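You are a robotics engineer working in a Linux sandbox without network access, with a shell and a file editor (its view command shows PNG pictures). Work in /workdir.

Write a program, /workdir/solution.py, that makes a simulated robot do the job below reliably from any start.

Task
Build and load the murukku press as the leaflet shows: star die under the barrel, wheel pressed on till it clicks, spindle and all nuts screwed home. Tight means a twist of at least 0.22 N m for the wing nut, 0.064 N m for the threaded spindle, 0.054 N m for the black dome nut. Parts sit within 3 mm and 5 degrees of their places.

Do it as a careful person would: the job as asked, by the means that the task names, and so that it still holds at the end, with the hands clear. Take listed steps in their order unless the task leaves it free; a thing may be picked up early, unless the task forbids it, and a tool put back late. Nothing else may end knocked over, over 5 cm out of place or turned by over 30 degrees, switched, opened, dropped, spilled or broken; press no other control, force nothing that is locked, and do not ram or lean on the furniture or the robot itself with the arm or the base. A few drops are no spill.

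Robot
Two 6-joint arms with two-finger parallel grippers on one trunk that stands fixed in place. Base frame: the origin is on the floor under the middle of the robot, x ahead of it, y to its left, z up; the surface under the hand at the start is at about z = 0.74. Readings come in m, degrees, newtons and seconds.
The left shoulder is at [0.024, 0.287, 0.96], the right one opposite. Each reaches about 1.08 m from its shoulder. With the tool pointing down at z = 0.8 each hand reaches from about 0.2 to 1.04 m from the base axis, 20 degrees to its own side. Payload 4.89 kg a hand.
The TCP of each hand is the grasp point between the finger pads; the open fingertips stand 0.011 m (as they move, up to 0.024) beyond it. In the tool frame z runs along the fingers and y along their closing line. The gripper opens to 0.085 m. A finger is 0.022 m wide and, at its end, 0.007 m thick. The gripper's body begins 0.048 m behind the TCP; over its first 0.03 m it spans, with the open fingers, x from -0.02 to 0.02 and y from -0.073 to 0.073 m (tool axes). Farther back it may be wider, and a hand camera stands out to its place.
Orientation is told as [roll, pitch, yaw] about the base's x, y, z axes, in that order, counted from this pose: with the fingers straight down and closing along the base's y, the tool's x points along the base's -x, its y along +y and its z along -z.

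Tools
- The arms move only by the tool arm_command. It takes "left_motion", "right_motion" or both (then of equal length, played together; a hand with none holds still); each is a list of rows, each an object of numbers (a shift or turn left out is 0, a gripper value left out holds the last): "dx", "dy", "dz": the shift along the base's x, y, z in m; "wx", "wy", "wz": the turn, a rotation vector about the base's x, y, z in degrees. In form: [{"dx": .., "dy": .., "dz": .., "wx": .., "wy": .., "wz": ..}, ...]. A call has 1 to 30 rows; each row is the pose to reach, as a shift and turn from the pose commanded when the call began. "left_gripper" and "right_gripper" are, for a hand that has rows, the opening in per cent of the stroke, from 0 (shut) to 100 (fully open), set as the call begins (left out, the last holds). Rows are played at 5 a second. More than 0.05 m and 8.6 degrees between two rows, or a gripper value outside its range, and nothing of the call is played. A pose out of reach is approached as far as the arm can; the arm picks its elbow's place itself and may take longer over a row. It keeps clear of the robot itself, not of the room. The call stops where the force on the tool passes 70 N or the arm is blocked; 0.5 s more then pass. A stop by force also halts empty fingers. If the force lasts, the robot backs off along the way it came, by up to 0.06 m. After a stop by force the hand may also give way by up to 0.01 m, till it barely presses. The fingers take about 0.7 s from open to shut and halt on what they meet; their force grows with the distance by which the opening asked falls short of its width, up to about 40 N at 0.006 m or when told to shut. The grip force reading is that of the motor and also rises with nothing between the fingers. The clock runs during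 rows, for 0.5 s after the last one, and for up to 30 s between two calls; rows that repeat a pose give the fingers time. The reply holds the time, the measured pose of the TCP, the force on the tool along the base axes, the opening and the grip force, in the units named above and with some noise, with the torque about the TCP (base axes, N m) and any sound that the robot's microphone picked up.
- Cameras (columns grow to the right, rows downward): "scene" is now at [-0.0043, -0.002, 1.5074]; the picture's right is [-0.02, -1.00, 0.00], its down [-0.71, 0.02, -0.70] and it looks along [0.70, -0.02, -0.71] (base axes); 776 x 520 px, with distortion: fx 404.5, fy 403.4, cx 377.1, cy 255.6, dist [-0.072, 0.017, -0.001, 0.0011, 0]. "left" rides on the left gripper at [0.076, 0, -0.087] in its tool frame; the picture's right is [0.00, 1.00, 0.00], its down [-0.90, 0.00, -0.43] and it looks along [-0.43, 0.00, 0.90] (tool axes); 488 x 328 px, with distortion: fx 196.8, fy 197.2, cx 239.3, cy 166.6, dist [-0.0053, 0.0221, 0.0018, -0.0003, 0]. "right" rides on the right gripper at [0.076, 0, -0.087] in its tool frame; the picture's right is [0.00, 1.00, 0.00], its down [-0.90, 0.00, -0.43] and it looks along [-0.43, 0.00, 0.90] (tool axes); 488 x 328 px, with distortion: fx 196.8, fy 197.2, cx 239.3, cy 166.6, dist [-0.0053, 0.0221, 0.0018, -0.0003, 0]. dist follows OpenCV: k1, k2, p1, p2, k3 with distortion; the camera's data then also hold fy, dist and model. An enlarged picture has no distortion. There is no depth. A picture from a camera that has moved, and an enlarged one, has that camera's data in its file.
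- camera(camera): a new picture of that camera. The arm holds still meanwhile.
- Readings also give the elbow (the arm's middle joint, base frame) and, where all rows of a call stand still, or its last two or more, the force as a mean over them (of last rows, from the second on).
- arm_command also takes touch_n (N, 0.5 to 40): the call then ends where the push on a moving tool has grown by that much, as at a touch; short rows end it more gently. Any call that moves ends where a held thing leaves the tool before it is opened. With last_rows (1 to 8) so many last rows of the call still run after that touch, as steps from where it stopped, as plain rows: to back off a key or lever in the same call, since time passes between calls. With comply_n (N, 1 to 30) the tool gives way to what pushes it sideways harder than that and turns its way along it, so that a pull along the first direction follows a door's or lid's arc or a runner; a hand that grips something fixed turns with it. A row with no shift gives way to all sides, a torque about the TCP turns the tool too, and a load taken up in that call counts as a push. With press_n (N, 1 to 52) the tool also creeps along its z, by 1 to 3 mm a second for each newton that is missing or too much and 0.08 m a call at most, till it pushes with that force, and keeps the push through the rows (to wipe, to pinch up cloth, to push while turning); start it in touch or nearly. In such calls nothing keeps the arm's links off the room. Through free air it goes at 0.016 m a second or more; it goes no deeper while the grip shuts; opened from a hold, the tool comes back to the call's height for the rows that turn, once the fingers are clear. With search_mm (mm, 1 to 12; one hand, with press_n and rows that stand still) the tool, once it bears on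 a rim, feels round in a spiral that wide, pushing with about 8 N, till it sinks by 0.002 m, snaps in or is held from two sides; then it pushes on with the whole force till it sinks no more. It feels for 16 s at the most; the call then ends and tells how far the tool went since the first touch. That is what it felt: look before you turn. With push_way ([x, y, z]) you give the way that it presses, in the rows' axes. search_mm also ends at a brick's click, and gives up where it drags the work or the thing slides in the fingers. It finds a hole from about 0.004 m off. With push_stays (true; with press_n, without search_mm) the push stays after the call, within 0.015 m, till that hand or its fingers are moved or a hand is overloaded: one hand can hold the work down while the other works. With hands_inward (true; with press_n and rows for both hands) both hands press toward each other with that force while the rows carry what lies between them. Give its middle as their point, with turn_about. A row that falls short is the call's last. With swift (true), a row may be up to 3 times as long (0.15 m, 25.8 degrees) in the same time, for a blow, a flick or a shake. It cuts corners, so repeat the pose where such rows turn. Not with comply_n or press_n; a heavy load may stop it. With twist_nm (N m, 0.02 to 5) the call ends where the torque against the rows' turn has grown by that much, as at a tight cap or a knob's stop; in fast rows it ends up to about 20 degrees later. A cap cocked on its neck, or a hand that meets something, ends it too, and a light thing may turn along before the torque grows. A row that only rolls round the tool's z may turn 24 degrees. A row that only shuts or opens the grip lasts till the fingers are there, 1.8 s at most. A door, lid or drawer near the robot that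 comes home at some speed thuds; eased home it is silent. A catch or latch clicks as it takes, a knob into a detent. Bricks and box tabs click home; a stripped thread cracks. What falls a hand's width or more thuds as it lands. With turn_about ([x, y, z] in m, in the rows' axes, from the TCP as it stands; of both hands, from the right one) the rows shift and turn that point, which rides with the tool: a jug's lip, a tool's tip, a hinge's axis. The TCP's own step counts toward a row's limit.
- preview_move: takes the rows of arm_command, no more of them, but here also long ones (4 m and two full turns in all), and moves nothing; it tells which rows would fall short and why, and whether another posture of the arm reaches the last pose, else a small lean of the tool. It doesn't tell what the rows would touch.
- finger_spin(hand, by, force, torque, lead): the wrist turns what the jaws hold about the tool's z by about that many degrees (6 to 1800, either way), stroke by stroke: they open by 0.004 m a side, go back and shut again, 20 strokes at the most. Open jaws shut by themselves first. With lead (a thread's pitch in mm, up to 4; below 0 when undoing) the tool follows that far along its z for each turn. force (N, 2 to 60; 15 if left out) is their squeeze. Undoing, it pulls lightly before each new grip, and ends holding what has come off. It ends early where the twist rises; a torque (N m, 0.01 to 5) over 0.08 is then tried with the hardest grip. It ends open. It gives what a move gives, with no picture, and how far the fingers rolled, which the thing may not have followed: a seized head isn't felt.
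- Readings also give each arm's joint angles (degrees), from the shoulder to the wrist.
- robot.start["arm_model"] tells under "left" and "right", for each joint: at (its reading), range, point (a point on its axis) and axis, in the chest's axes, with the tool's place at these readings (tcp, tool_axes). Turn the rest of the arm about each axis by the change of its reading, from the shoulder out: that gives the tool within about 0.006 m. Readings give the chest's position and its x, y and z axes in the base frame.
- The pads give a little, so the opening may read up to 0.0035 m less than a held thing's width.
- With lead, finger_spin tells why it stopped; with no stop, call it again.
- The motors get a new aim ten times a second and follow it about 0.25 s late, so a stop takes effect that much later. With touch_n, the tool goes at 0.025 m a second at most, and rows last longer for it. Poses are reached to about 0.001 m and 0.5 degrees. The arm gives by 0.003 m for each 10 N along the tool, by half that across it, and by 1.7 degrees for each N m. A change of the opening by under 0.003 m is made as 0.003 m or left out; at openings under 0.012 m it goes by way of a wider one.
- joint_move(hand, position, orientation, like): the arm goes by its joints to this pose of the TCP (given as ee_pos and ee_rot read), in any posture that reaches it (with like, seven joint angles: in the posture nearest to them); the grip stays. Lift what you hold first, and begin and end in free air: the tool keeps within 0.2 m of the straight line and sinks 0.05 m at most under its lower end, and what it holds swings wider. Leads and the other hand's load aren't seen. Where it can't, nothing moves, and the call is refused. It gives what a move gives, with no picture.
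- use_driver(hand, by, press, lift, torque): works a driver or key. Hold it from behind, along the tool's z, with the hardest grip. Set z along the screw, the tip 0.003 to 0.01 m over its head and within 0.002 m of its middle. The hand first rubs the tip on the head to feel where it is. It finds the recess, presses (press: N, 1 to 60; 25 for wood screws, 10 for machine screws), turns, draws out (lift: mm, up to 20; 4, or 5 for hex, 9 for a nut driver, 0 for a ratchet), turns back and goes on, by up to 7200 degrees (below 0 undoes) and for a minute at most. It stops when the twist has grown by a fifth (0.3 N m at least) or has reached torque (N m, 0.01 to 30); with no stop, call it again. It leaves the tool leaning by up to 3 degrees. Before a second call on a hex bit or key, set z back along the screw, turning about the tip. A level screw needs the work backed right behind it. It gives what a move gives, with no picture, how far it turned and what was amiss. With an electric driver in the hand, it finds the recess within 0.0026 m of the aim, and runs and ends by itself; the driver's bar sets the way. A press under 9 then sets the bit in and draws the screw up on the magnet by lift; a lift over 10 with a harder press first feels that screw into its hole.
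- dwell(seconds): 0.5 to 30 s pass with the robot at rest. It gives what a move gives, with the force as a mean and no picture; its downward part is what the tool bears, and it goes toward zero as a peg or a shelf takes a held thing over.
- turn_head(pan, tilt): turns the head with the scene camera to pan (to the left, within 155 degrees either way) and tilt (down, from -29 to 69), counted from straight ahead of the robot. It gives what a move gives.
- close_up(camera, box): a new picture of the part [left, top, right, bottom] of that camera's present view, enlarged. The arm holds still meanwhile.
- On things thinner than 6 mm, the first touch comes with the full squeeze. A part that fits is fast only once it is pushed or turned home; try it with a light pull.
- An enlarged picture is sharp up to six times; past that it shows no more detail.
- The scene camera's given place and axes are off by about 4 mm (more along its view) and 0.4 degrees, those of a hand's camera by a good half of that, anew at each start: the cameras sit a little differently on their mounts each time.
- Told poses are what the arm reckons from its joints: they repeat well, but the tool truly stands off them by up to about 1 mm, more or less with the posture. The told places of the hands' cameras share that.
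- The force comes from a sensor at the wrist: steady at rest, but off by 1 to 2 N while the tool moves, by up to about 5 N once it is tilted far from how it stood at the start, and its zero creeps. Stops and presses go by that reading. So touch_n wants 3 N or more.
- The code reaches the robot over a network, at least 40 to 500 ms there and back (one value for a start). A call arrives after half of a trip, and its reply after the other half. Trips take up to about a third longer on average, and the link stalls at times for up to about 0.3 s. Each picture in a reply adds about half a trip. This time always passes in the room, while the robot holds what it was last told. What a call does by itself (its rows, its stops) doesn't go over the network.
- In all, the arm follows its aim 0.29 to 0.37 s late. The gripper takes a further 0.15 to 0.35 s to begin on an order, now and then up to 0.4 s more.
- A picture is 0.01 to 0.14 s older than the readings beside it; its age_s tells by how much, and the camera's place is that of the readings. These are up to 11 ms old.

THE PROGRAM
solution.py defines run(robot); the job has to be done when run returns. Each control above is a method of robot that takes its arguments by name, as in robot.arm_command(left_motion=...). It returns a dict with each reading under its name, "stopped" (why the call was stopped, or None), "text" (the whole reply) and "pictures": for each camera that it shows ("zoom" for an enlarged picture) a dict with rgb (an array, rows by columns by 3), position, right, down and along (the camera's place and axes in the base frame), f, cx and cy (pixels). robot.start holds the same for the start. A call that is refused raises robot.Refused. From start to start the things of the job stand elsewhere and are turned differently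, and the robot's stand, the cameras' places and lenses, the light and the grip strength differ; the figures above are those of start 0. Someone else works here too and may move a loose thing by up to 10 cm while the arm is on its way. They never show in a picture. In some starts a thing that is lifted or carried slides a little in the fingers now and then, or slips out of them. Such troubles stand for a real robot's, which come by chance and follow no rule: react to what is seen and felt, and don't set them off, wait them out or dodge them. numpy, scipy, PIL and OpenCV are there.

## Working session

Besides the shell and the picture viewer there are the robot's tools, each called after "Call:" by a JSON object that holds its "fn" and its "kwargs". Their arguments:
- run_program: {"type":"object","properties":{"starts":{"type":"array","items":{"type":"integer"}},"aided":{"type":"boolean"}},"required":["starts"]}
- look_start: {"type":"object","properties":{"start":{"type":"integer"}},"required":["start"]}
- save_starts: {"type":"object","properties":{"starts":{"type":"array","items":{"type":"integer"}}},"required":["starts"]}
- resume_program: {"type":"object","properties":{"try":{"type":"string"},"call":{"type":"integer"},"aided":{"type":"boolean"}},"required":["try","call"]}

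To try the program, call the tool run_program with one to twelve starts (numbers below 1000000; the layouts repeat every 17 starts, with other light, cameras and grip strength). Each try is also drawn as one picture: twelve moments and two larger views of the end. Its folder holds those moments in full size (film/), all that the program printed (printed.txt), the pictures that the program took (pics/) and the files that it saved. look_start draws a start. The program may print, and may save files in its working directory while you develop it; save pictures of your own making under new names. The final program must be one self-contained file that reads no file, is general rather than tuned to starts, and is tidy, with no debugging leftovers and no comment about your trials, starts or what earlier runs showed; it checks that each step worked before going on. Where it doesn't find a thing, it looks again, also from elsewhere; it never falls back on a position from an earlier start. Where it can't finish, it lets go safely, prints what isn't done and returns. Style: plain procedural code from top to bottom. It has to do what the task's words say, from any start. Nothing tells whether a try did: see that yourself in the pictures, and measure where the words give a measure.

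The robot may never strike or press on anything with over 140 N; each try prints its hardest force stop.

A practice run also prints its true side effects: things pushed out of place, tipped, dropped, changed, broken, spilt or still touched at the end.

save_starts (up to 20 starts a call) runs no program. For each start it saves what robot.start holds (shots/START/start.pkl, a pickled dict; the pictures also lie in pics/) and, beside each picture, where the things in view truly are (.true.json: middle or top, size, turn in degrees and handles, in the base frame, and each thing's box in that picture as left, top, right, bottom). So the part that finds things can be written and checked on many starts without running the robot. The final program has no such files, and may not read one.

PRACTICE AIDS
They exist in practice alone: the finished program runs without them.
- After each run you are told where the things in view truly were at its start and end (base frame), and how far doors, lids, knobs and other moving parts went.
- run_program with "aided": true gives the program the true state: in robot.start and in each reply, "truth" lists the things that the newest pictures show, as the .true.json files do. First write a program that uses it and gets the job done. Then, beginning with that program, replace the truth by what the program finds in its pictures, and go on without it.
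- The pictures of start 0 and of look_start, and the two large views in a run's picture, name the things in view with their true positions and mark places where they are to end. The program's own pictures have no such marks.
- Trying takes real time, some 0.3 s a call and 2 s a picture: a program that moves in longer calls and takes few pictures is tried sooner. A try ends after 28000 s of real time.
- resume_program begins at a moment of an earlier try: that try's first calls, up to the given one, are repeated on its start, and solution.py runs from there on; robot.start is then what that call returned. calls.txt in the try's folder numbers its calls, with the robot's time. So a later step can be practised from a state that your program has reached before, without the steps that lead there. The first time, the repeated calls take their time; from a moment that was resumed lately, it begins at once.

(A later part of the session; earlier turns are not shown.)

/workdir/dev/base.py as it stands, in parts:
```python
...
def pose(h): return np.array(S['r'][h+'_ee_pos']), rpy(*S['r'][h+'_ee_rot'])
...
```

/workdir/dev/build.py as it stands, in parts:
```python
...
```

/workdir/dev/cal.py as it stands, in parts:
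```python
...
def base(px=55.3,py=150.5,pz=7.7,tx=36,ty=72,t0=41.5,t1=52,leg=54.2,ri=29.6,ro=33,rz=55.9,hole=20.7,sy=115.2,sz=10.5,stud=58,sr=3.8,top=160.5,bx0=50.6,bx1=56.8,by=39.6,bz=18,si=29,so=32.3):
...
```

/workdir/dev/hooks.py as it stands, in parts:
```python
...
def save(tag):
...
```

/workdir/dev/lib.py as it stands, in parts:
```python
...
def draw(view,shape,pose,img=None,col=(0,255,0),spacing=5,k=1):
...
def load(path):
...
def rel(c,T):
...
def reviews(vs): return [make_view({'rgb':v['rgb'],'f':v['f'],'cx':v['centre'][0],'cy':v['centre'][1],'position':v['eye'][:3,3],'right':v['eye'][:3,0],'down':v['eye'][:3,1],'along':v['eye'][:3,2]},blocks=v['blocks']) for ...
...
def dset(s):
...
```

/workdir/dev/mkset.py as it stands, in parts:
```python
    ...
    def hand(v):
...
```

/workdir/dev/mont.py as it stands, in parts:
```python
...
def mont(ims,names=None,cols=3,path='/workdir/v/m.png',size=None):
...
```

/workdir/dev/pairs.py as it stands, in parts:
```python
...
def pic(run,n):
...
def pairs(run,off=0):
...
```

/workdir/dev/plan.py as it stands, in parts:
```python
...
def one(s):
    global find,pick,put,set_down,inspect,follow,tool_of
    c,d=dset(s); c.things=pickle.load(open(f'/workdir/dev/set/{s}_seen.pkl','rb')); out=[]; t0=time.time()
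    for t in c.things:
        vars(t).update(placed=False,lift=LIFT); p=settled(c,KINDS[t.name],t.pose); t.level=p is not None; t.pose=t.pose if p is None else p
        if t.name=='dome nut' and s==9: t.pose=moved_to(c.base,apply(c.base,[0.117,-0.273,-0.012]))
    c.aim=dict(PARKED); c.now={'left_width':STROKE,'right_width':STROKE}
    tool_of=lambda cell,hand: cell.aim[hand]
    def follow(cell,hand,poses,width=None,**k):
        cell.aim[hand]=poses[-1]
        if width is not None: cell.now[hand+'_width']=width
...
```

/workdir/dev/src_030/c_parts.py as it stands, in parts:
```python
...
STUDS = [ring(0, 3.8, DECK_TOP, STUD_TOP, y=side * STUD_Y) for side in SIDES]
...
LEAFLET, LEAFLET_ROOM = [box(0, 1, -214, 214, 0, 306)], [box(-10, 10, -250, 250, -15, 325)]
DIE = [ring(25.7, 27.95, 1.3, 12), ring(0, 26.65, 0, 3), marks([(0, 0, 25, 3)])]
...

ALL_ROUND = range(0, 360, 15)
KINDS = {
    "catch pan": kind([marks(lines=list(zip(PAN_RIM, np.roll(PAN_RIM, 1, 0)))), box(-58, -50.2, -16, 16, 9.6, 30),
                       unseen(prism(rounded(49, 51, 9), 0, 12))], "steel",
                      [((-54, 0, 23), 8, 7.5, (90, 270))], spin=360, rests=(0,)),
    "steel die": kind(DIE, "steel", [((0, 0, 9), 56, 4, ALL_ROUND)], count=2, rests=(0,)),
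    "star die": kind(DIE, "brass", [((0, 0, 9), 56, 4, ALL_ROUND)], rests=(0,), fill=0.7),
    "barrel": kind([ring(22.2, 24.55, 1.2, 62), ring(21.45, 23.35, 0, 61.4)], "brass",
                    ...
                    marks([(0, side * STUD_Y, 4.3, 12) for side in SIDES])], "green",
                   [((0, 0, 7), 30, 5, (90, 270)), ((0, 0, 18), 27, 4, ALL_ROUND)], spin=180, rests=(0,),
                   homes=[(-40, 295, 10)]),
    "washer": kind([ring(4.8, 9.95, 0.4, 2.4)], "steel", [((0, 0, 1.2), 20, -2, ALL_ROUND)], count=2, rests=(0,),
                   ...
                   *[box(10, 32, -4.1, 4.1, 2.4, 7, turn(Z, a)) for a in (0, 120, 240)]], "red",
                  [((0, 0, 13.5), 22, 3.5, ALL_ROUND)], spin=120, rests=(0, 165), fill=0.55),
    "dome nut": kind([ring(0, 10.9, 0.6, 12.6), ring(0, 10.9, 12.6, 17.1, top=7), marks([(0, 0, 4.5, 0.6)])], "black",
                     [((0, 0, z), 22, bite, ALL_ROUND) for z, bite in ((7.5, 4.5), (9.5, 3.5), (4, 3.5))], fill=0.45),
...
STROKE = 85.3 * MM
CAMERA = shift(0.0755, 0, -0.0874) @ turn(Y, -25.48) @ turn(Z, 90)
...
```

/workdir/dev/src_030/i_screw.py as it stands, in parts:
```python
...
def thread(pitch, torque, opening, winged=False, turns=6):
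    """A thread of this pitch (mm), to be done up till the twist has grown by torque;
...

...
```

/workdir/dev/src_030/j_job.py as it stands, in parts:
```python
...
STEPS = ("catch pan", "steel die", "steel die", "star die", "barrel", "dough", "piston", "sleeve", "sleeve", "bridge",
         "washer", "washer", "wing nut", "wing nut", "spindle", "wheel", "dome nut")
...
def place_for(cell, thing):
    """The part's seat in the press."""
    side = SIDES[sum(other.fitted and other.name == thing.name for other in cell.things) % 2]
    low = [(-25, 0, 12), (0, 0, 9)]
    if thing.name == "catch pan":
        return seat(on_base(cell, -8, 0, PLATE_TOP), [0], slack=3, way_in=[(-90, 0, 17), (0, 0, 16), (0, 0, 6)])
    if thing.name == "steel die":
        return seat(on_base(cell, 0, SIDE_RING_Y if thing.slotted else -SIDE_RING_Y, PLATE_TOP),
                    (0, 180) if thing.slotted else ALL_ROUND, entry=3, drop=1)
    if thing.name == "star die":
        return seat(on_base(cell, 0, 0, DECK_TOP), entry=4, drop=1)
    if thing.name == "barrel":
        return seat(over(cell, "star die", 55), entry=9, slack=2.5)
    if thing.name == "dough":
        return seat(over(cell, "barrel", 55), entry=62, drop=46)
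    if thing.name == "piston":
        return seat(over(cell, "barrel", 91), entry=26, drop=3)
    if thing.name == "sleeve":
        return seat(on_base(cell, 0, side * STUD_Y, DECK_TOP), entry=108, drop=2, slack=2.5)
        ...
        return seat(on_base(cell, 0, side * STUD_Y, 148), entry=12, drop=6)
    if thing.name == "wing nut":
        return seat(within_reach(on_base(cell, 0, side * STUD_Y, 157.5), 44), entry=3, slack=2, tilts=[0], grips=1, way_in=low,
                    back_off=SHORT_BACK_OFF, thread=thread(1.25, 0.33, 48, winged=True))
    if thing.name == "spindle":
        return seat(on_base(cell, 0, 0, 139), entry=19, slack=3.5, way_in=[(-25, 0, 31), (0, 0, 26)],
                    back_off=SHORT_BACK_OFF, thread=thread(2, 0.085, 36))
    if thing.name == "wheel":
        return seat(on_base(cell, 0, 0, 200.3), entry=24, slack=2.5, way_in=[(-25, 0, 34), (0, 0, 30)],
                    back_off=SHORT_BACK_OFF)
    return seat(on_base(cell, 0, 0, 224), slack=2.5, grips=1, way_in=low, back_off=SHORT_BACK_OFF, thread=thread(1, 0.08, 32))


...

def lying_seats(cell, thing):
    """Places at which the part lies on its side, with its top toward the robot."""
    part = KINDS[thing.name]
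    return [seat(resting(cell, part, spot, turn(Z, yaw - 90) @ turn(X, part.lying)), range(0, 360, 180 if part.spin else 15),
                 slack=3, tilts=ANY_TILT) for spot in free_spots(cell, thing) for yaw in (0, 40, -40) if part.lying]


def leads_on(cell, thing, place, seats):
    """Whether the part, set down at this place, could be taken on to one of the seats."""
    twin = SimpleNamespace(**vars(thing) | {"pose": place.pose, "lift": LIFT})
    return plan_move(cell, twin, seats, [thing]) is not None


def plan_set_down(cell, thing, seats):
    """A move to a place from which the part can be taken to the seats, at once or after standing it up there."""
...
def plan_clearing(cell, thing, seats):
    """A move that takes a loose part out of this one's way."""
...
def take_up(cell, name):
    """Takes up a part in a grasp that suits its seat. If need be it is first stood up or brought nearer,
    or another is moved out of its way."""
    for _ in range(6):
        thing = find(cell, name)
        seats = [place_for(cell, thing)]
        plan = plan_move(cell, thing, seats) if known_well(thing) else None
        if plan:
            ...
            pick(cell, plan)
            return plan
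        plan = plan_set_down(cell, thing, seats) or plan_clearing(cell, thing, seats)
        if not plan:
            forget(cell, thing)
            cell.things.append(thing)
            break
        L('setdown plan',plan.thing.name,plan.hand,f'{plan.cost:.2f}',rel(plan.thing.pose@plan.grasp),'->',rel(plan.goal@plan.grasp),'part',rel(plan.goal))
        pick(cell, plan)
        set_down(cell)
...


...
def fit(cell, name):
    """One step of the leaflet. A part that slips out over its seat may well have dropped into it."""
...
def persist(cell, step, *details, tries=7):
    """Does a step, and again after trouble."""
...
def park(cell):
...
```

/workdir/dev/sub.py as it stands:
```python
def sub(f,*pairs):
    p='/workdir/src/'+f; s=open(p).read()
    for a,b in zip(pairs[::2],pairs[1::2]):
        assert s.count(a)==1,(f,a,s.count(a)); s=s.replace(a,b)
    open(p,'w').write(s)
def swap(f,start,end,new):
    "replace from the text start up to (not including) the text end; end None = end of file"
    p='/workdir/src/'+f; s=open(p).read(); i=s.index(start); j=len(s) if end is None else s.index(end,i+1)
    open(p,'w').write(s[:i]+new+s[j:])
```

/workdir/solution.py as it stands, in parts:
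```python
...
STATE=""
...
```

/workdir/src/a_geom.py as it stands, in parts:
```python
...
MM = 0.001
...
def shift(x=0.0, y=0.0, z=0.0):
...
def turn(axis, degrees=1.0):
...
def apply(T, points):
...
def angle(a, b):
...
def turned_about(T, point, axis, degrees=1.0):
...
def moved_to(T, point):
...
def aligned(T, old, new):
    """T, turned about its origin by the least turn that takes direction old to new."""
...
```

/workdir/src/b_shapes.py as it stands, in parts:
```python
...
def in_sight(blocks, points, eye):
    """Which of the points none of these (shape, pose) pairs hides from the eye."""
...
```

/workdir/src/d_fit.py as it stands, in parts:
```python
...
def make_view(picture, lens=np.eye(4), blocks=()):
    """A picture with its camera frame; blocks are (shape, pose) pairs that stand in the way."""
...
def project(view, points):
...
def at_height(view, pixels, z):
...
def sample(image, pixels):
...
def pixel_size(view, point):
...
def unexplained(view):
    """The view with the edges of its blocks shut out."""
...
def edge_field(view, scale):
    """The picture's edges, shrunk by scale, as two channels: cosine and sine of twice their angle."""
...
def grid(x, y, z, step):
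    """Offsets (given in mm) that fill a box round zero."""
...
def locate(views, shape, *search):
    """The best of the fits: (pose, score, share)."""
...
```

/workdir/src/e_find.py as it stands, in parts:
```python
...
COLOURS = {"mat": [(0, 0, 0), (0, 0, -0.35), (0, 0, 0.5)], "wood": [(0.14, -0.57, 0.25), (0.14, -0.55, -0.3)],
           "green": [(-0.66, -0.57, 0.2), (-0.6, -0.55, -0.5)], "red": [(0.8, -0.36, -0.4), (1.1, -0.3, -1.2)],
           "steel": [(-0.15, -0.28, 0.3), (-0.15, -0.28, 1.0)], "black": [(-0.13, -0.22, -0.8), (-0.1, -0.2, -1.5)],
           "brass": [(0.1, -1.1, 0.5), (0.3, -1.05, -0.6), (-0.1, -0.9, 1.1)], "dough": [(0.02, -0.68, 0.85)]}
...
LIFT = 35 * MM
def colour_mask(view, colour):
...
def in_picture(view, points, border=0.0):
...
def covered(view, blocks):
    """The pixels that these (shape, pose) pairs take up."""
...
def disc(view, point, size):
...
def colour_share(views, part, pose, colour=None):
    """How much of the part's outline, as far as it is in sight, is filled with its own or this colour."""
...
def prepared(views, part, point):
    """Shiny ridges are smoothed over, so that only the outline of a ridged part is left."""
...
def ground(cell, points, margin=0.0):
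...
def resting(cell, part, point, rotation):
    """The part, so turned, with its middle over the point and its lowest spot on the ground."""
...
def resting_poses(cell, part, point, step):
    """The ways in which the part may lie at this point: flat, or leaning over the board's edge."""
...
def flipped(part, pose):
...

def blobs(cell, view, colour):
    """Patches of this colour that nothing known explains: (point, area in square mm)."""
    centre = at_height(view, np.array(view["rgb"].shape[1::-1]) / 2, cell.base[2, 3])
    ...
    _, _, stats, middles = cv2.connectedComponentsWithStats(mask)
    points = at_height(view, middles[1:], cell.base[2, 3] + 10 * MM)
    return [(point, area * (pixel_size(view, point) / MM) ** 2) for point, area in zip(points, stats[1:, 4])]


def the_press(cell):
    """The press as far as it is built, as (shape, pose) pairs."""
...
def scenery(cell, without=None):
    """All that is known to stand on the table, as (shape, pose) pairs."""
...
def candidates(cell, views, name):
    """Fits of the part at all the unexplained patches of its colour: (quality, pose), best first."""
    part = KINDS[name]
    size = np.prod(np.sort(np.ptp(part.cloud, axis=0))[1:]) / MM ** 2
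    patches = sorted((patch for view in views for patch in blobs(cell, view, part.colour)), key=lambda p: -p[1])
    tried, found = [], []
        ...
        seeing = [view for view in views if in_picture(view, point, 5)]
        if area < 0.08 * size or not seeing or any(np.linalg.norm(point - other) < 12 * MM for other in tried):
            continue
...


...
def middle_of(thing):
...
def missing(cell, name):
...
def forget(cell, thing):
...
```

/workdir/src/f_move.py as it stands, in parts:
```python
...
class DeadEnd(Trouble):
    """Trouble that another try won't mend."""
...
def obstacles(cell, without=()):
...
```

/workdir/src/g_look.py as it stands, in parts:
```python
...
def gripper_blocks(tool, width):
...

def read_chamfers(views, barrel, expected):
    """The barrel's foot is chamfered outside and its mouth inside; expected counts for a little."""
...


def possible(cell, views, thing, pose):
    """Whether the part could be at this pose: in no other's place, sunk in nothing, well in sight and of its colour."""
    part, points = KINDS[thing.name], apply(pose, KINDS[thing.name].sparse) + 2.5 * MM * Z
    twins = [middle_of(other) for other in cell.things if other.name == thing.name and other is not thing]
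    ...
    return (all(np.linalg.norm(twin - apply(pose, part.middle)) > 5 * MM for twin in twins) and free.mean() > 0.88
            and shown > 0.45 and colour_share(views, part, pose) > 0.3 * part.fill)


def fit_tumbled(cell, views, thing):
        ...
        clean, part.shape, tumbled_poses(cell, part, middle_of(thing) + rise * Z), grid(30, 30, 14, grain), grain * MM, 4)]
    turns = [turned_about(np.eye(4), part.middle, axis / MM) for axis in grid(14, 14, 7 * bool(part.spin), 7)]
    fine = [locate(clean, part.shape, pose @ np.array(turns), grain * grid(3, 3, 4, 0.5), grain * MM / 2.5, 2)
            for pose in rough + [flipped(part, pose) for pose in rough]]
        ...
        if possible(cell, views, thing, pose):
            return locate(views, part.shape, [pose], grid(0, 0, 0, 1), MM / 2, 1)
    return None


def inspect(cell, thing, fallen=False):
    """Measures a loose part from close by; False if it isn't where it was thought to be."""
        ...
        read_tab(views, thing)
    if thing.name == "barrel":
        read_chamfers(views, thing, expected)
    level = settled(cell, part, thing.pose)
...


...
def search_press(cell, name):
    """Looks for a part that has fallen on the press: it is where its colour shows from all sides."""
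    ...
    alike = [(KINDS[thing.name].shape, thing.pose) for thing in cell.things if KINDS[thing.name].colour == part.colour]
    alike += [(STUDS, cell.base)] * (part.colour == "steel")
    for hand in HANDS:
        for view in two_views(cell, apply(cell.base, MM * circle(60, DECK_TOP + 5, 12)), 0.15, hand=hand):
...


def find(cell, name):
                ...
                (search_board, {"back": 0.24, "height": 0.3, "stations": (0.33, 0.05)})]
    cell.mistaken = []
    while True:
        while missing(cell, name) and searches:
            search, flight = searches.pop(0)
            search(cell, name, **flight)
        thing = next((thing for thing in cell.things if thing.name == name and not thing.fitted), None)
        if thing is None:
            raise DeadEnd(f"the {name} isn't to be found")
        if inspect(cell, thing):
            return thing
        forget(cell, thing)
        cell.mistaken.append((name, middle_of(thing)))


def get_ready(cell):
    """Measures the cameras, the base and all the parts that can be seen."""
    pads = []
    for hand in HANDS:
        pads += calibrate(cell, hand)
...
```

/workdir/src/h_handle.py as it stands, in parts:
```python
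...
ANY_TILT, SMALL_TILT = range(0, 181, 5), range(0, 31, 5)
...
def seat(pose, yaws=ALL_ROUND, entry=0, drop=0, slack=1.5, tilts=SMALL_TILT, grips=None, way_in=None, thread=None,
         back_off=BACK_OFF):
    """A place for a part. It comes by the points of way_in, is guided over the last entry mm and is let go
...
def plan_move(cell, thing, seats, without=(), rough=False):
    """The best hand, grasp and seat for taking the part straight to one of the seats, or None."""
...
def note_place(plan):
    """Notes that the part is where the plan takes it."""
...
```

```bash
cd /workdir; cat > /tmp/e.py <<'E'
exec(open('/workdir/dev/sub.py').read())
sub('g_look.py','return locate(views, part.shape, [pose], grid(0, 0, 0, 1), MM / 2, 1)','return locate(views, part.shape, pose @ turns, grid(2, 2, 2, 0.5), 0.6 * MM, 3)',
'''turns = [turned_about(np.eye(4), part.middle, axis / MM) for axis in grid(14, 14, 7 * bool(part.spin), 7)]''','''turns = np.array([turned_about(np.eye(4), part.middle, axis / MM) for axis in grid(14, 14, 7 * bool(part.spin), 7)])''',
'pose @ np.array(turns)','pose @ turns')
E
python3 /tmp/e.py; cat > dev/pev.py <<'E'
"offline test of the votes of search_press"
__name__='x'
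exec(open('/workdir/dev/pairs.py').read())
CASES=[('030_start2',204,'barrel',(-3,70,83)),('030_start2',481,'sleeve',(-75,-46,42)),('030_start4',129,'steel die',(-25,118,18)),('030_start4',315,'star die',(-19,8,62)),('029_start35',150,'steel die',(-6,121,17))]
def case(run,n,name):
    states=sorted(glob.glob(f'runs/{run}/state_*.pkl')); c=load([s for s in states if int(s.split('state_')[1][:4])<n][-1][5:])
    calls=[int(l.split()[0]) for l in open(f'runs/{run}/calls.txt') if 'close_up' in l]; ns=[k for k in calls if k<=n][-4:]
    c.things=[t for t in c.things if t.fitted or t.name!=name]; V=[]
    for k,h in zip(ns,('left','left','right','right')):
        v=make_view(pic(run,k),c.lens[h]); V.append(v|{'blocks':gripper_blocks(v['eye']@inverse(CAMERA@c.lens[h]),STROKE)+scenery(c)})
    return c,V
E
grep -n "press \[" runs/029_start35/log.txt | head -2; cat > /tmp/t.py <<'E'
exec(open('/workdir/dev/pev.py').read())
COLOURS['green']+=[(-0.38,-0.48,0.6)]
ims=[]
for run,n,name,true in CASES:
    cell,V=case(run,n,name); part=KINDS[name]
    points = apply(cell.base @ shift(z=0.09), grid(76, 172, 88, 4))
    alike = [(KINDS[thing.name].shape, thing.pose) for thing in cell.things if KINDS[thing.name].colour == part.colour]+[(STUDS, cell.base)] * (part.colour == "steel")
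    for mode in (0,1,2):
        votes=0
        for view in V:
            known = cv2.dilate(covered(view, alike + view["blocks"][:2]), disc(view, points.mean(0), 5 * MM))
            m=np.float32(colour_mask(view, part.colour) > known)
            if mode:
                e=np.linalg.norm(edge_field(unexplained(view),1),axis=2)>0.45
                e=cv2.dilate(np.uint8(e),disc(view, points.mean(0), 7 * MM)); m=m*e
                if mode==1: ims+=[np.where(m[...,None]>0,np.uint8((0,255,255)),view['rgb'])]
            mask = cv2.GaussianBlur(m, (0, 0), (0.4 * part.radius if mode<2 else 6*MM)/ pixel_size(view, points.mean(0)))
            votes += np.sqrt(sample(np.pad(mask, 1), project(view, points.reshape(45, -1, 3)) + 1)).ravel()
        out=[]
        for _ in range(3):
            p=points[np.argmax(votes)]; out.append(f'{((apply(inverse(cell.base),p)*1000)-true).round()} {votes.max():.2f}'); votes[np.linalg.norm(points - p, axis=1) < part.radius + 10 * MM] = 0
        print(run,name,mode,*out)
mont(ims,['']*len(ims),cols=4,size=(360,241))
E
python3 /tmp/t.py
```

```text
80:[149|341s] press [ -8. 120.  26.] tilt 0.1 dir 138 yaw 0
030_start2 barrel 0 [  3.  -2. -17.] 3.15 [ 23.  10. -53.] 3.10 [-17.  -6.  19.] 2.99
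030_start2 barrel 1 [  7. -10.   7.] 2.35 [ 27.  10. -25.] 2.26 [-17. -22.  39.] 2.09
030_start2 barrel 2 [ 35.  14. -29.] 3.05 [  3. -18.  15.] 2.99 [-17. -26.  51.] 2.61
030_start2 sleeve 0 [151.  98. 136.] 1.78 [147. 158. 124.] 1.74 [ 3.  2. 20.] 1.27
030_start2 sleeve 1 [147. 158. 124.] 1.69 [151.  98. 136.] 1.67 [ 3.  2. 20.] 1.23
030_start2 sleeve 2 [151.  98. 132.] 2.21 [151. 150. 136.] 1.82 [ 7.  2. 40.] 1.76
030_start4 steel die 0 [ 13.   6. -12.] 3.11 [-3. -6. 24.] 2.86 [ 89.  50. 144.] 2.69
030_start4 steel die 1 [13.  2. -8.] 2.72 [ 1. -6. 28.] 2.48 [101.  54. 124.] 2.24
030_start4 steel die 2 [ 13.   6. -12.] 3.16 [ 5. -6. 24.] 2.81 [101.  14. 132.] 2.39
030_start4 star die 0 [-1. -0.  8.] 3.90 [ 11.   4. -28.] 3.71 [ 19.  24. -60.] 2.68
030_start4 star die 1 [ 3. -0. 24.] 2.90 [ 15. -12. -12.] 2.64 [-9. 24. -4.] 2.58
030_start4 star die 2 [11. -0. 24.] 3.32 [-5. 24. -4.] 3.26 [ 19. -20.  -8.] 3.05
029_start35 steel die 0 [-2. -1.  9.] 3.76 [-14. -21.  41.] 3.47 [ 18.  23. -15.] 3.41
029_start35 steel die 1 [-2. -5.  5.] 3.42 [-18. -21.  37.] 3.10 [ 22.  19. -15.] 2.75
029_start35 steel die 2 [-2. -5.  1.] 3.92 [-14. -25.  33.] 3.63 [ 30.  11. -15.] 2.77
```

```bash
cd /workdir; cat > /tmp/e.py <<'E'
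exec(open('/workdir/dev/sub.py').read())
sub('e_find.py','"green": [(-0.66, -0.57, 0.2), (-0.6, -0.55, -0.5)], "red": [(0.8, -0.36, -0.4), (1.1, -0.3, -1.2)],',
'"green": [(-0.66, -0.57, 0.2), (-0.6, -0.55, -0.5), (-0.4, -0.48, 0.6)],\n           "red": [(0.8, -0.36, -0.4), (1.1, -0.3, -1.2)],',
'''def blobs(cell, view, colour):
    """Patches of this colour that nothing known explains: (point, area in square mm)."""''','''def blobs(cell, view, colour, heights):
    """Patches of this colour that nothing known explains: (point at each of the heights, area in square mm)."""''',
'''    points = at_height(view, middles[1:], cell.base[2, 3] + 10 * MM)
    return [(point, area * (pixel_size(view, point) / MM) ** 2) for point, area in zip(points, stats[1:, 4])]
''','''    return [(point, area * (pixel_size(view, point) / MM) ** 2) for height in heights
            for point, area in zip(at_height(view, middles[1:], cell.base[2, 3] + height * MM), stats[1:, 4])]
''',
'''    """Fits of the part at all the unexplained patches of its colour: (quality, pose), best first."""
    part = KINDS[name]
''','''    """Fits of the part at all the unexplained patches of its colour: (quality, pose), best first.
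    A standing sleeve mirrors the mat, so that only its top shows."""
    part, heights = KINDS[name], (10, 80) if name == "sleeve" else (10,)
''','blobs(cell, view, part.colour))','blobs(cell, view, part.colour, heights))','area < 0.08 * size','area < 0.07 * size')
sub('g_look.py','''    alike += [(STUDS, cell.base)] * (part.colour == "steel")
''','''    alike += [(STUDS, cell.base)] * (part.colour == "steel") + [(LEAFLET, cell.leaflet)]
''','''    for _ in range(3):
        point = points[np.argmax(votes)]''','''    votes *= np.minimum(obstacles(cell).query(points)[0], points[:, 2] - cell.base[2, 3]) < part.radius + 4 * MM
    for _ in range(3):
        point = points[np.argmax(votes)]''','grid(76, 172, 88, 4)','grid(88, 176, 88, 4)')
swap('g_look.py','    cell.mistaken = []\n    while True','def get_ready','''    cell.mistaken = []
    for _ in range(25):
        while missing(cell, name) and searches:
            search, flight = searches.pop(0)
            search(cell, name, **flight)
        thing = next((thing for thing in cell.things if thing.name == name and not thing.fitted), None)
        if thing is None:
            break
        before = middle_of(thing)
        if not inspect(cell, thing):
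            forget(cell, thing)
            cell.mistaken.append((name, before))
        elif np.linalg.norm(middle_of(thing) - before) < 14 * MM:
            return thing
    raise DeadEnd(f"the {name} isn't to be found")


''')
E
python3 /tmp/e.py; cat > /tmp/t.py <<'E'
exec(open('/workdir/dev/pev.py').read())
cell,V=case('030_start2',481,'sleeve')
for vs in (V[1:2],V[2:3],V):
    print([(round(q,2),rel(cell,p)) for q,p in candidates(cell,[v|{'blocks':v['blocks'][:2]} for v in vs],'sleeve')][:3])
for run,n,name,true in CASES:
    cell,V=case(run,n,name); it=iter([V[:2],V[2:]]); two_views=lambda *a,**k: next(it); inspect=lambda *a,**k: False
    L=lambda *a: print(a[1][:20],end=' '); rel=lambda T: str(((apply(inverse(cell.base),T[:3,3])*1000)-true).round())
    search_press(cell,name); print(name)
E
python3 /tmp/t.py; OMP_NUM_THREADS=1 python3 dev/ev.py survey all
```

```text
[(np.float64(0.78), '[-76. -48.  -3.] tilt 0.4 dir 17 yaw -0'), (np.float64(0.62), '[-56.6 -63.5   4.1] tilt 87.8 dir 179 yaw -91')]
[(np.float64(0.81), '[-76.  -44.9  -3. ] tilt 0.1 dir -155 yaw -0'), (np.float64(0.57), '[-71.4 -47.    0. ] tilt 0.8 dir -102 yaw -0')]
[(np.float64(0.76), '[-74.3 -46.    3. ] tilt 0.2 dir -78 yaw -0'), (np.float64(0.68), '[-74.  -45.5  -2.5] tilt 1.5 dir -119 yaw -0'), (np.float64(0.12), '[-65.5 -37.1   4.9] tilt 88.7 dir -90 yaw 0')]
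[  3.  -2. -17.] [ 23.  10. -53.] [-17.  -6.  19.] barrel
[ 3.  2. 20.] [ -9. -18. -28.] [ 23.  86. -20.] sleeve
[ 13.   6. -12.] [-3. -6. 24.] [-23. -10. -16.] steel die
[-1. -0.  8.] [ 11.   4. -28.] [ 19.  24. -60.] star die
[-2. -1.  9.] [-14. -21.  41.] [ 18.  23. -15.] steel die
1 50s spindle~spindle [ 0. -1.  6.]; barrel~barrel [-2.  2.  5.]; dome [-132.7 -120.8    1.8] tilt 1.3 
2 52s catch pan~catch pan [ 1.  4. -4.]; dome [  66.5 -476.7  -10. ] tilt 1.1 
3 37s catch pan~catch pan [-5. -3. -3.]; wing nut~wing nut [-7.  1. 12.]; dome [-228.8 -310.5    0.3] tilt 0.5 
4 52s dome [  62.3 -425.7    1.5] tilt 1.4 
5 48s catch pan~catch pan [-9.  1.  2.]; dome [-144.4   24.9   -0. ] tilt 0.2 
6 42s spindle~spindle [-5. -0.  8.]; dome [-225.7 -426.3   -3.6] tilt 1.0 
7 50s catch pan~catch pan [-2. -8. -4.]; dome [-163.8 -213.4    0.2] tilt 0.6 
8 66s catch pan~catch pan [-5.  3. -3.]; dome [-160.7   69.1   -1.1] tilt 0.7 
9 35s dome [ 124.2 -273.6    2.7] tilt 62.0
10 46s dome [ -57.1 -279.6   -0.4] tilt 0.6 ; wing nut~wing nut [-3.  7.  4.]
11 66s dome [-213.4 -471.7    2.7] tilt 178.
12 49s wing nut~wing nut [-12.  -2.   6.]; dome [-117.2  -19.     0.7] tilt 0.3 
13 57s dome [-132.4  -81.9    0.5] tilt 0.5 
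14 49s dome [  97.6 -176.3    2.6] tilt 2.1 
15 46s dome [-204.9 -438.2   -6.4] tilt 23.6
16 65s dome [  14.7 -344.1   -0.6] tilt 0.3 
```

```bash
cd /workdir; cat > /tmp/e.py <<'E'
exec(open('/workdir/dev/sub.py').read())
sub('c_parts.py','count=2, rests=(0,)),\n    "star die"','count=2, rests=(0, 180)),\n    "star die"','ALL_ROUND)], rests=(0,), fill=0.7)','ALL_ROUND)], rests=(0, 180), fill=0.7)',
'''spin=180, rests=(0,),
                   homes=[(-40, 295, 10)])''','''spin=180,
                   homes=[(-40, 295, 10)])''',
'''[((0, 0, 13.5), 22, 3.5, ALL_ROUND)], spin=120, rests=(0, 165), fill=0.55)''','''[((0, 0, 13.5), 22, 3.5, ALL_ROUND), ((0, 0, 4.5), 77.8, 4, ALL_ROUND)], spin=120, rests=(0, 165),
                  fill=0.55)''')
sub('j_job.py','entry=24, slack=2.5, way_in=[(-25, 0, 34), (0, 0, 30)],','entry=24, slack=2.5, grips=1, way_in=[(-25, 0, 34), (0, 0, 30)],')
swap('j_job.py','def lying_seats','def leads_on','''def tilted_seats(cell, thing, tilt, headings, roll=0):
    """Places at which the part touches the ground at this tilt, with its top toward one of the headings."""
    part = KINDS[thing.name]
    return [seat(resting(cell, part, spot, turn(Z, way + 90) @ turn(X, tilt) @ turn(Z, roll)),
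                 (0, 180) if part.spin == 180 else ALL_ROUND, slack=3, tilts=ANY_TILT)
            for spot in free_spots(cell, thing) for way in headings]


def lying_seats(cell, thing):
    lying = KINDS[thing.name].lying
    return tilted_seats(cell, thing, lying, (180, 140, 220)) if lying else []


def plan_tipping(cell, thing):
    """A move that turns a capsized part so far over that it tips the right way when it is let go;
    if there's no room for that, one that takes it to a clear place as it lies."""
    tilt = angle(thing.pose[:3, 2], Z)
    for goal, rough in itertools.product((30, 50, 70, tilt), (False, True)):
        if tilt - goal > 45 or goal == tilt and not thing.placed:
            places = [place for roll in (0, 90)[:1 + (KINDS[thing.name].spin == 180)]
                      for place in tilted_seats(cell, thing, goal, (0, 60, -60, 120, -120), roll)]
            if plan := plan_move(cell, thing, places, rough=rough):
                return plan
    return None


''')
sub('j_job.py','''plan = plan_set_down(cell, thing, seats) or plan_clearing(cell, thing, seats)
        if not plan:
            forget(cell, thing)
            cell.things.append(thing)
''','''plan = plan_set_down(cell, thing, seats) or plan_clearing(cell, thing, seats) or plan_tipping(cell, thing)
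        if not plan:
            forget(cell, thing)
''')
E
python3 /tmp/e.py; cat > dev/flip.py <<'E'
"flip.py : offline planning for capsized parts"
src=open('/workdir/dev/plan.py').read()
exec(src[:src.index('def one')])
CASES=[('steel die',180,0),('bridge',180,0),('bridge',90,90),('wheel',165,0),('wing nut',180,0),('piston',180,0),('dome nut',180,0),('barrel',180,0)]
def one(a):
    global find,pick,set_down,inspect,follow,tool_of
    s,(name,tilt,roll),seed=a; rng=np.random.default_rng(seed)
    c,d=dset(s); c.things=pickle.load(open(f'/workdir/dev/set/{s}_seen.pkl','rb')); out=[]; t0=time.time(); part=KINDS[name]
    for t in c.things: vars(t).update(placed=False,lift=LIFT,level=True,slotted=any(x.name==t.name for x in c.things[:[id(x) for x in c.things].index(id(t))]))
    for n in STEPS[:STEPS.index(name)]:
        t=next(t for t in c.things if t.name==n and not t.fitted); p=place_for(c,t); t.pose=shift(z=-(p.thread.length if p.thread else 0))@p.pose; t.fitted=True
    th=next(t for t in c.things if t.name==name and not t.fitted); tree=obstacles(c,[th])
    while True:
        xy=np.r_[rng.uniform(-.2,.08),rng.uniform(-.3,.3),0]; th.pose=resting(c,part,apply(c.base,xy),turn(Z,rng.uniform(0,360))@turn(X,tilt)@turn(Z,roll))
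        if tree.query(apply(th.pose,part.sparse))[0].min()>0.004: break
    find=lambda cell,name: th; inspect=lambda *a: True
    def pick(cell,plan): cell.held=plan; out.append(f'{plan.thing.name[:5]} {plan.hand[0]}{plan.cost:.1f} w{plan.width*1000:.0f} {angle((plan.thing.pose@plan.grasp)[:3,2],-Z):.0f}-{angle((plan.goal@plan.grasp)[:3,2],-Z):.0f} ->{angle(plan.goal[:3,2],Z):.0f}')
    def set_down(cell):
        p=cell.held; note_place(p); cell.held=None
        if angle(p.goal[:3,2],Z)<75: p.thing.pose=resting(c,KINDS[p.thing.name],middle_of(p.thing),aligned(moved_to(p.goal,(0,0,0)),p.goal[:3,2],Z))
    try: take_up(c,name)
    except Trouble as e: out.append('!!NO WAY')
    return f'{s} {name} {tilt} {(xy*1000).round()} {time.time()-t0:.0f}s '+' | '.join(out)
J=[(s,k,s*7+i) for i,k in enumerate(CASES) if len(sys.argv)<3 or k[0] in sys.argv[2:] for s in map(int,sys.argv[1].split(','))]
with Pool(2) as P:
    for r in P.imap(one,J): print(r,flush=True)
E
OMP_NUM_THREADS=1 timeout 570 python3 dev/flip.py 4,8
```

```text
4 steel die 180 [ 39. 231.   0.] 133s steel l0.1 w56 0-0 ->180 | !!NO WAY
8 steel die 180 [-120.  130.    0.] 224s steel r0.1 w56 0-0 ->180 | !!NO WAY
4 bridge 180 [-90. -72.   0.] 13s bridg r3.8 w32 42-50 ->90 | bridg l2.3 w30 65-25 ->0
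8 bridge 180 [ 66. 277.   0.] 6s bridg l6.4 w30 60-30 ->90 | bridg r2.3 w30 65-25 ->0
4 bridge 90 [-109. -234.    0.] 35s spind l3.8 w26 47-23 ->83 | bridg r1.7 w23 40-50 ->90 | bridg l2.3 w30 65-25 ->0
8 bridge 90 [-113.  228.    0.] 0s bridg l3.6 w27 60-30 ->0
4 wheel 165 [-186. -194.    0.] 18s wheel r6.5 w78 60-55 ->50 | wheel r0.5 w22 10-10 ->0
8 wheel 165 [-35. 196.   0.] 31s wheel l6.7 w78 51-45 ->70 | wheel r0.0 w22 0-0 ->0
4 wing nut 180 [-155.   43.    0.] 44s wing  l7.1 w16 50-60 ->70 | wing  l1.0 w16 0-0 ->0
8 wing nut 180 [ 77. 218.   0.] 35s wing  l7.4 w16 45-65 ->70 | wing  l1.0 w16 0-0 ->0
4 piston 180 [-76.  41.   0.] 33s pisto l0.5 w42 20-45 ->115 | pisto r4.6 w18 60-55 ->0 | pisto l0.5 w18 5-5 ->0
8 piston 180 [-95. 163.   0.] 206s pisto l0.5 w42 20-45 ->115 | pisto r4.6 w18 60-55 ->0 | pisto l0.2 w18 0-0 ->0
4 dome nut 180 [-199.  223.    0.] 103s dome  l7.6 w22 65-25 ->90 | dome  r4.2 w22 50-40 ->0 | dome  l2.5 w22 20-20 ->0
8 dome nut 180 [-119.  116.    0.] 91s dome  l7.7 w22 60-30 ->90 | dome  l4.3 w22 50-40 ->0 | dome  r0.9 w22 0-0 ->0
4 barrel 180 [-105.  -25.    0.] 41s barre r6.7 w49 60-30 ->90 | barre l2.6 w49 60-30 ->0 | barre l0.2 w49 5-5 ->0
8 barrel 180 [ -59. -180.    0.] 32s barre r6.4 w49 65-25 ->90 | barre l2.7 w49 61-30 ->0 | barre l0.0 w49 0-0 ->0
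```

```bash
cd /workdir; cat > /tmp/e.py <<'E'
exec(open('/workdir/dev/sub.py').read())
sub('c_parts.py','"steel", [((0, 0, 9), 56, 4, ALL_ROUND)], count=2','"steel", DIE_GRIPS, count=2','"brass", [((0, 0, 9), 56, 4, ALL_ROUND)], rests','"brass", DIE_GRIPS, rests',
'''ALL_ROUND = range(0, 360, 15)
''','''ALL_ROUND = range(0, 360, 15)
DIE_GRIPS = [((0, 0, 9), 56, 4, ALL_ROUND), ((0, 0, 4.5), 56, 3, ALL_ROUND)]
''')
sub('j_job.py','else ALL_ROUND, entry=3, drop=1)','else ALL_ROUND, entry=3, drop=1, grips=1)','DECK_TOP), entry=4, drop=1)','DECK_TOP), entry=4, drop=1, grips=1)')
E
python3 /tmp/e.py; OMP_NUM_THREADS=1 timeout 570 python3 dev/flip.py 4,8,2,6 "steel die"; OMP_NUM_THREADS=1 python3 dev/ev.py close all "steel die" "star die" bridge
```

```text
4 steel die 180 [ 39. 231.   0.] 91s steel l8.2 w56 45-65 ->70 | steel l0.4 w56 0-0 ->0 | steel r1.4 w56 10-10 ->0
8 steel die 180 [-120.  130.    0.] 51s steel l7.8 w56 60-50 ->70 | steel l0.6 w56 0-0 ->0
2 steel die 180 [ 13. 254.   0.] 48s steel l8.0 w56 60-50 ->70 | steel r0.6 w56 0-0 ->0
6 steel die 180 [-101.  282.    0.] 52s steel l7.8 w56 60-50 ->70 | steel r0.9 w56 5-5 ->0
1 7s steel die [0.6 0.1 3.1] tilt 162/18 sh 0.59 n1
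2 7s 
3 6s 
4 7s 
5 6s 
6 2s steel die [0.3 0.2 0.8] tilt 180/0 sh 0.60 n1
7 7s 
8 6s steel die [1.  0.  1.5] tilt 180/0 sh 0.58 n2
9 3s 
10 6s 
11 2s 
12 2s 
13 2s 
14 46s 
15 2s 
16 3s 
```

```bash
cd /workdir; cat > /tmp/t.py <<'E'
exec(open('/workdir/dev/lib.py').read())
ims=[]
for s in range(1,17):
    c,d=dset(s); c.things=pickle.load(open(f'/workdir/dev/set/{s}_seen.pkl','rb')); out=[]
    for n,t,V in d['parts']:
        if 'die' not in n: continue
        th=min(c.things,key=lambda x:np.linalg.norm(middle_of(x)-t['centre'])); part=KINDS[n]
        vs=[v|{'blocks':v['blocks']+scenery(c,th)} for v in reviews(V)]
        up=th.pose if th.pose[2,2]>0 else flipped(part,th.pose)
        R=[locate(vs,DIE,[p],grid(3,3,3,0.5),0.6*MM,1,(2,2,2,2,2,2)) for p in (up,flipped(part,up))]
        out.append(f"{n[:4]} {R[0][1]:.0f}/{R[0][2]:.2f} {R[1][1]:.0f}/{R[1][2]:.2f}")
        if R[0][1]<R[1][1]+40: ims+=[draw(v,DIE,R[k][0],spacing=7) for k in (0,1) for v in vs]
    print(s,' | '.join(out))
if ims: mont(ims[:16],['']*len(ims[:16]),cols=4,size=(400,268))
E
OMP_NUM_THREADS=1 python3 /tmp/t.py
```

```text
1 stee 186/0.57 94/0.51 | star 223/0.60 141/0.56 | stee 216/0.60 172/0.59
2 stee 307/0.68 118/0.53 | star 303/0.68 167/0.59 | stee 312/0.68 99/0.51
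3 stee 266/0.64 137/0.56 | star 324/0.69 174/0.60 | stee 201/0.58 140/0.56
4 stee 328/0.70 141/0.56 | star 375/0.74 207/0.64 | stee 232/0.61 46/0.45
5 star 386/0.75 201/0.63 | stee 301/0.67 150/0.57 | stee 318/0.69 162/0.58
6 stee 293/0.67 181/0.61 | stee 317/0.69 174/0.60 | star 350/0.73 219/0.64
7 star 382/0.75 191/0.62 | stee 321/0.69 130/0.55 | stee 194/0.58 71/0.48
8 star 443/0.81 280/0.71 | stee 256/0.63 168/0.59 | stee 291/0.66 177/0.60
9 stee 195/0.58 149/0.57 | stee 323/0.70 192/0.62 | star 402/0.77 224/0.66
10 stee 226/0.60 129/0.55 | star 337/0.71 183/0.61 | stee 356/0.72 181/0.61
11 stee 315/0.69 161/0.59 | stee 275/0.65 165/0.59 | star 311/0.70 154/0.59
12 stee 361/0.74 264/0.69 | star 413/0.78 239/0.68 | stee 364/0.74 199/0.63
13 stee 361/0.73 159/0.59 | stee 469/0.82 172/0.60 | star 401/0.77 206/0.64
14 stee 208/0.60 108/0.53 | stee 224/0.61 118/0.54 | star 352/0.73 187/0.62
15 stee 299/0.68 142/0.57 | stee 315/0.69 96/0.51 | star 443/0.81 234/0.67
16 stee 301/0.69 220/0.67 | star 368/0.74 218/0.65 | stee 336/0.71 186/0.61
```

```bash
cd /workdir; cat > /tmp/e.py <<'E'
exec(open('/workdir/dev/sub.py').read())
swap('g_look.py','def read_chamfers','def possible','''def read_ends(views, thing, expected):
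    """Tells which way up a die or the barrel is (the barrel's foot is chamfered outside and its mouth inside);
    the way that is expected counts for a little."""
    part = KINDS[thing.name]
    ways = [locate(views, part.shape, [pose], grid(3, 3, 3, 0.5), 0.5 * MM, 1, (2, 2, 2, 1, 1, 1))
            for pose in (thing.pose, flipped(part, thing.pose))]
    thing.pose = max(ways, key=lambda fit: fit[1] + 20 * fit[0][:3, 2] @ expected)[0]


''')
sub('g_look.py','''    if thing.name == "barrel":
        read_chamfers(views, thing, expected)''','''    if thing.name == "barrel" or part.shape is DIE:
        read_ends(views, thing, expected)''')
E
python3 /tmp/e.py; OMP_NUM_THREADS=1 python3 dev/ev.py close all
```

```text
1 58s spindle [1.1 2.  2.9] tilt 83/83 sh 0.56 n2
2 36s sleeve [-0.5  2.  -0.7] tilt 0/0 sh 0.65 n2
3 160s catch pan [ -6.9  -4.2 -13.7] tilt 167/0 sh 0.76 n22; spindle [-1.6 -0.6  0.7] tilt 83/83 sh 0.46 n2; wing nut [-0.6 -0.1  0.6] tilt 84/83 sh 0.44 n18
4 36s wing nut [ 1.1  1.4 -0.3] tilt 91/90 sh 0.66 n1
5 42s 
6 34s 
7 106s 
8 36s catch pan [ 1.7 -0.2 -1.1] tilt 1/0 sh 0.82 n5
9 31s spindle [ 0.3 -0.2  1.5] tilt 88/83 sh 0.55 n1
10 38s 
11 36s 
12 84s wing nut [ 0.8  0.  -1. ] tilt 90/89 sh 0.30 n19
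13 42s spindle [0.8 0.2 0.2] tilt 88/83 sh 0.49 n1
14 109s piston [0.8 1.8 0.3] tilt 0/0 sh 0.51 n19
15 47s dough [1.4 1.  1.2] tilt 1/0 sh 0.84 n1
16 40s 
```

```bash
cd /workdir; cat > /tmp/t.py <<'E'
exec(open('/workdir/dev/lib.py').read())
from multiprocessing import Pool
cv2.setNumThreads(1)
def one(s):
    c,d=dset(s); c.things=pickle.load(open(f'/workdir/dev/set/{s}_things.pkl','rb')); out=[]
    for n,t,V in d['parts']:
        if n not in KINDS: continue
        th=[x for x in c.things if x.name==n and np.linalg.norm(middle_of(x)-t['centre'])<0.02]
        if not th: continue
        th=th[0]; part=KINDS[n]; vs=prepared([v|{'blocks':v['blocks']+scenery(c,th)} for v in reviews(V)],part,middle_of(th))
        pose,_,share=locate(vs,part.shape,resting_poses(c,part,middle_of(th),6)+[th.pose],grid(10,10,2,1),MM,8,(3,3,0.7,2,2,5))
        points=apply(pose,part.sparse)+2.5*MM*Z
        free=(in_sight(the_press(c),points,points+0.1*MM)&(points[:,2]>ground(c,points))).mean()
        shown=max(np.mean(in_sight(v["blocks"],points,v["eye"][:3,3])&in_picture(v,points)) for v in vs); col=colour_share(vs,part,pose)/part.fill
        if free<0.98 or shown<0.85 or col<0.6: out.append(f'{n} sh {share:.2f} free {free:.2f} shown {shown:.2f} col {col:.2f} {rel(c,pose)[:34]}')
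    return s,out
with Pool(2) as P:
    for s,o in P.imap(one,range(1,17)): print(s,*o,sep='\n   ')
E
OMP_NUM_THREADS=1 python3 /tmp/t.py | grep -v '^[0-9]*$' 
```

```text
   dough sh 0.64 free 0.79 shown 1.00 col 1.29 [-95.6  61.7  -2.5] tilt 0.8 dir 1
   catch pan sh 0.76 free 0.84 shown 1.00 col 1.05 [-166.7  345.8   -1.8] tilt 1.4 di
   wing nut sh 0.44 free 0.81 shown 1.00 col 0.95 [  17.1 -425.5   -1.4] tilt 94.1 d
   catch pan sh 0.75 free 0.93 shown 1.00 col 1.05 [-132.3  427.7   -2. ] tilt 1.2 di
   catch pan sh 0.78 free 0.89 shown 1.00 col 1.04 [-143.2  388.8   -1.7] tilt 0.9 di
```

```bash
cd /workdir; cat > /tmp/e.py <<'E'
exec(open('/workdir/dev/sub.py').read())
sub('g_look.py','.sparse) + 2.5 * MM * Z','.sparse) + 4.5 * MM * Z',
'''            and shown > 0.45 and colour_share''','''            and shown > 0.45 and (pose[2, 2] > 0 or thing.name != "catch pan") and colour_share''')
E
python3 /tmp/e.py; cat > dev/m3.py <<'E'
# capsize test: each listed part is put down wrong way up, then the step is done
def capsize(cell,name):
    thing=find(cell,name); part=KINDS[name]
    for goal in (115,112,105,90):
        places=tilted_seats(cell,thing,goal,(180,120,240),90*(name=='wing nut'))
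        plan=plan_move(cell,thing,places)
        if plan: break
    L('CAPSIZE',name,goal,plan is not None)
    if plan: pick(cell,plan); set_down(cell); thing.placed=False
_turn_home=turn_home
def turn_home(cell,screw):
    if cell.held.thing.name=='spindle': _turn_home(cell,screw)
    else: screw.length=screw.pitch/2
def dev_main(cell):
    if not STATE:
        persist(cell, get_ready, tries=2); save('ready')
    for name in STEPS[sum(t.fitted for t in cell.things):]:
        L('=====',name)
        try:
            if name in('star die','bridge','wheel'): persist(cell,capsize,name,tries=2)
            persist(cell, fit, name, tries=4)
        except Trouble as t:
            L('FAILED',name,t); print('FAILED',name,t); break
        save(name.replace(' ',''))
    park(cell)
E
python3 dev/build.py dev/m3.py
```

```text
2078 lines
```

Call:
{"fn": "run_program", "kwargs": {"starts": [8,10], "aided": true}}

```text
start 8: the program ran to its end; ended at 229 s after 98 calls; force stops 0; side effects: murukku ribbon die is still touched; picture: runs/031_start8/film.png
truly, at the start (base frame, m): catch pan middle [0.531, 0.462, 0.767], turned 68.0 degrees; brass star die middle [0.659, 0.484, 0.757], turned 71.0 degrees; spare steel die middle [0.568, -0.003, 0.758], turned 78.0 degrees; spare steel die middle [0.484, -0.096, 0.758], turned 19.0 degrees; brass barrel middle [0.78, 0.403, 0.783], turned 106.0 degrees; dough log middle [0.603, 0.245, 0.77], turned 15.0 degrees; piston middle [0.478, 0.151, 0.77], turned 157.0 degrees; green bridge bar middle [0.665, 0.345, 0.773], turned -90.0 degrees; pillar sleeve middle [0.765, -0.16, 0.794], turned -90.0 degrees; thick washer middle [0.685, -0.16, 0.763], turned -90.0 degrees; pillar sleeve middle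 [0.765, -0.215, 0.794], turned -90.0 degrees; thick washer middle [0.685, -0.215, 0.763], turned -90.0 degrees; wing nut middle [0.815, -0.059, 0.76], turned 68.0 degrees; wing nut middle [0.542, -0.262, 0.76], turned -26.0 degrees; threaded spindle middle [0.797, -0.274, 0.763], turned -169.0 degrees; red hand wheel middle [0.645, -0.315, 0.761], turned -90.0 degrees
truly, at the end (base frame, m): catch pan middle [0.701, 0.05, 0.775], turned -90.0 degrees; brass star die middle [0.659, 0.484, 0.757], turned 71.0 degrees; spare steel die middle [0.706, 0.166, 0.803], turned 90.0 degrees; spare steel die middle [0.706, -0.066, 0.766], turned 18.0 degrees; brass barrel middle [0.78, 0.403, 0.783], turned 106.0 degrees; dough log middle [0.603, 0.245, 0.77], turned 15.0 degrees; piston middle [0.478, 0.151, 0.77], turned 157.0 degrees; green bridge bar middle [0.665, 0.345, 0.773], turned -90.0 degrees; pillar sleeve middle [0.765, -0.16, 0.794], turned -90.0 degrees; thick washer middle [0.685, -0.16, 0.763], turned -90.0 degrees; pillar sleeve middle [0.765, -0.215, 0.794], turned -90.0 degrees; thick washer middle [0.685, -0.215, 0.763], turned -90.0 degrees; wing nut middle [0.815, -0.059, 0.76], turned 68.0 degrees; threaded spindle middle [0.797, -0.279, 0.764], turned -96.0 degrees; black dome nut middle [0.544, 0.119, 0.76], turned -56.0 degrees; green press frame middle [0.705, 0.05, 0.833], turned -90.0 degrees
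pp:1168: error: (-215:Assertion failed) (depth == CV_8U || depth == CV_32F) && type == _templ.type() && _img.dims() <= 2 in function 'matchTemplate'

start 10: the program ran to its end; ended at 429 s after 185 calls; force stops 0; side effects: none; picture: runs/031_start10/film.png
truly, at the start (base frame, m): catch pan middle [0.542, 0.478, 0.767], turned -47.0 degrees; brass star die middle [0.481, 0.208, 0.758], turned 19.0 degrees; spare steel die middle [0.583, 0.153, 0.758], turned -143.0 degrees; spare steel die middle [0.545, -0.313, 0.758], turned 76.0 degrees; brass barrel middle [0.568, 0.359, 0.783], turned -87.0 degrees; dough log middle [0.796, 0.392, 0.77], turned 38.0 degrees; piston middle [0.529, 0.282, 0.77], turned -4.0 degrees; green bridge bar middle [0.665, 0.395, 0.773], turned -90.0 degrees; pillar sleeve middle [0.765, -0.11, 0.794], turned -90.0 degrees; thick washer middle [0.685, -0.11, 0.763], turned -90.0 degrees; pillar sleeve middle [0.765, -0.165, 0.794], turned -90.0 degrees; thick washer middle [0.685, -0.165, 0.763], turned -90.0 degrees; wing nut middle [0.827, -0.112, 0.75], turned -110.0 degrees; wing nut middle [0.79, 0.037, 0.76], turned 125.0 degrees; threaded spindle middle [0.488, -0.227, 0.762], turned 110.0 degrees; red hand wheel middle [0.677, -0.333, 0.761], turned -38.0 degrees
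truly, at the end (base frame, m): catch pan middle [0.702, 0.1, 0.775], turned -90.0 degrees; brass star die middle [0.565, 0.212, 0.758], turned 24.0 degrees; spare steel die middle [0.705, 0.215, 0.766], turned -91.0 degrees; spare steel die middle [0.705, -0.016, 0.766], turned 86.0 degrees; brass barrel middle [0.568, 0.359, 0.783], turned -87.0 degrees; dough log middle [0.796, 0.392, 0.77], turned 38.0 degrees; piston middle [0.529, 0.282, 0.77], turned -4.0 degrees; green bridge bar middle [0.665, 0.395, 0.773], turned -90.0 degrees; pillar sleeve middle [0.765, -0.11, 0.794], turned -90.0 degrees; thick washer middle [0.685, -0.11, 0.763], turned -90.0 degrees; pillar sleeve middle [0.765, -0.165, 0.794], turned -90.0 degrees; thick washer middle [0.685, -0.165, 0.763], turned -90.0 degrees; wing nut middle [0.827, -0.112, 0.75], turned -110.0 degrees; wing nut middle [0.79, 0.037, 0.76], turned 125.0 degrees; threaded spindle middle [0.488, -0.227, 0.762], turned 111.0 degrees; red hand wheel middle [0.677, -0.333, 0.76], turned -38.0 degrees
FAILED star die the star die isn't where it was
```

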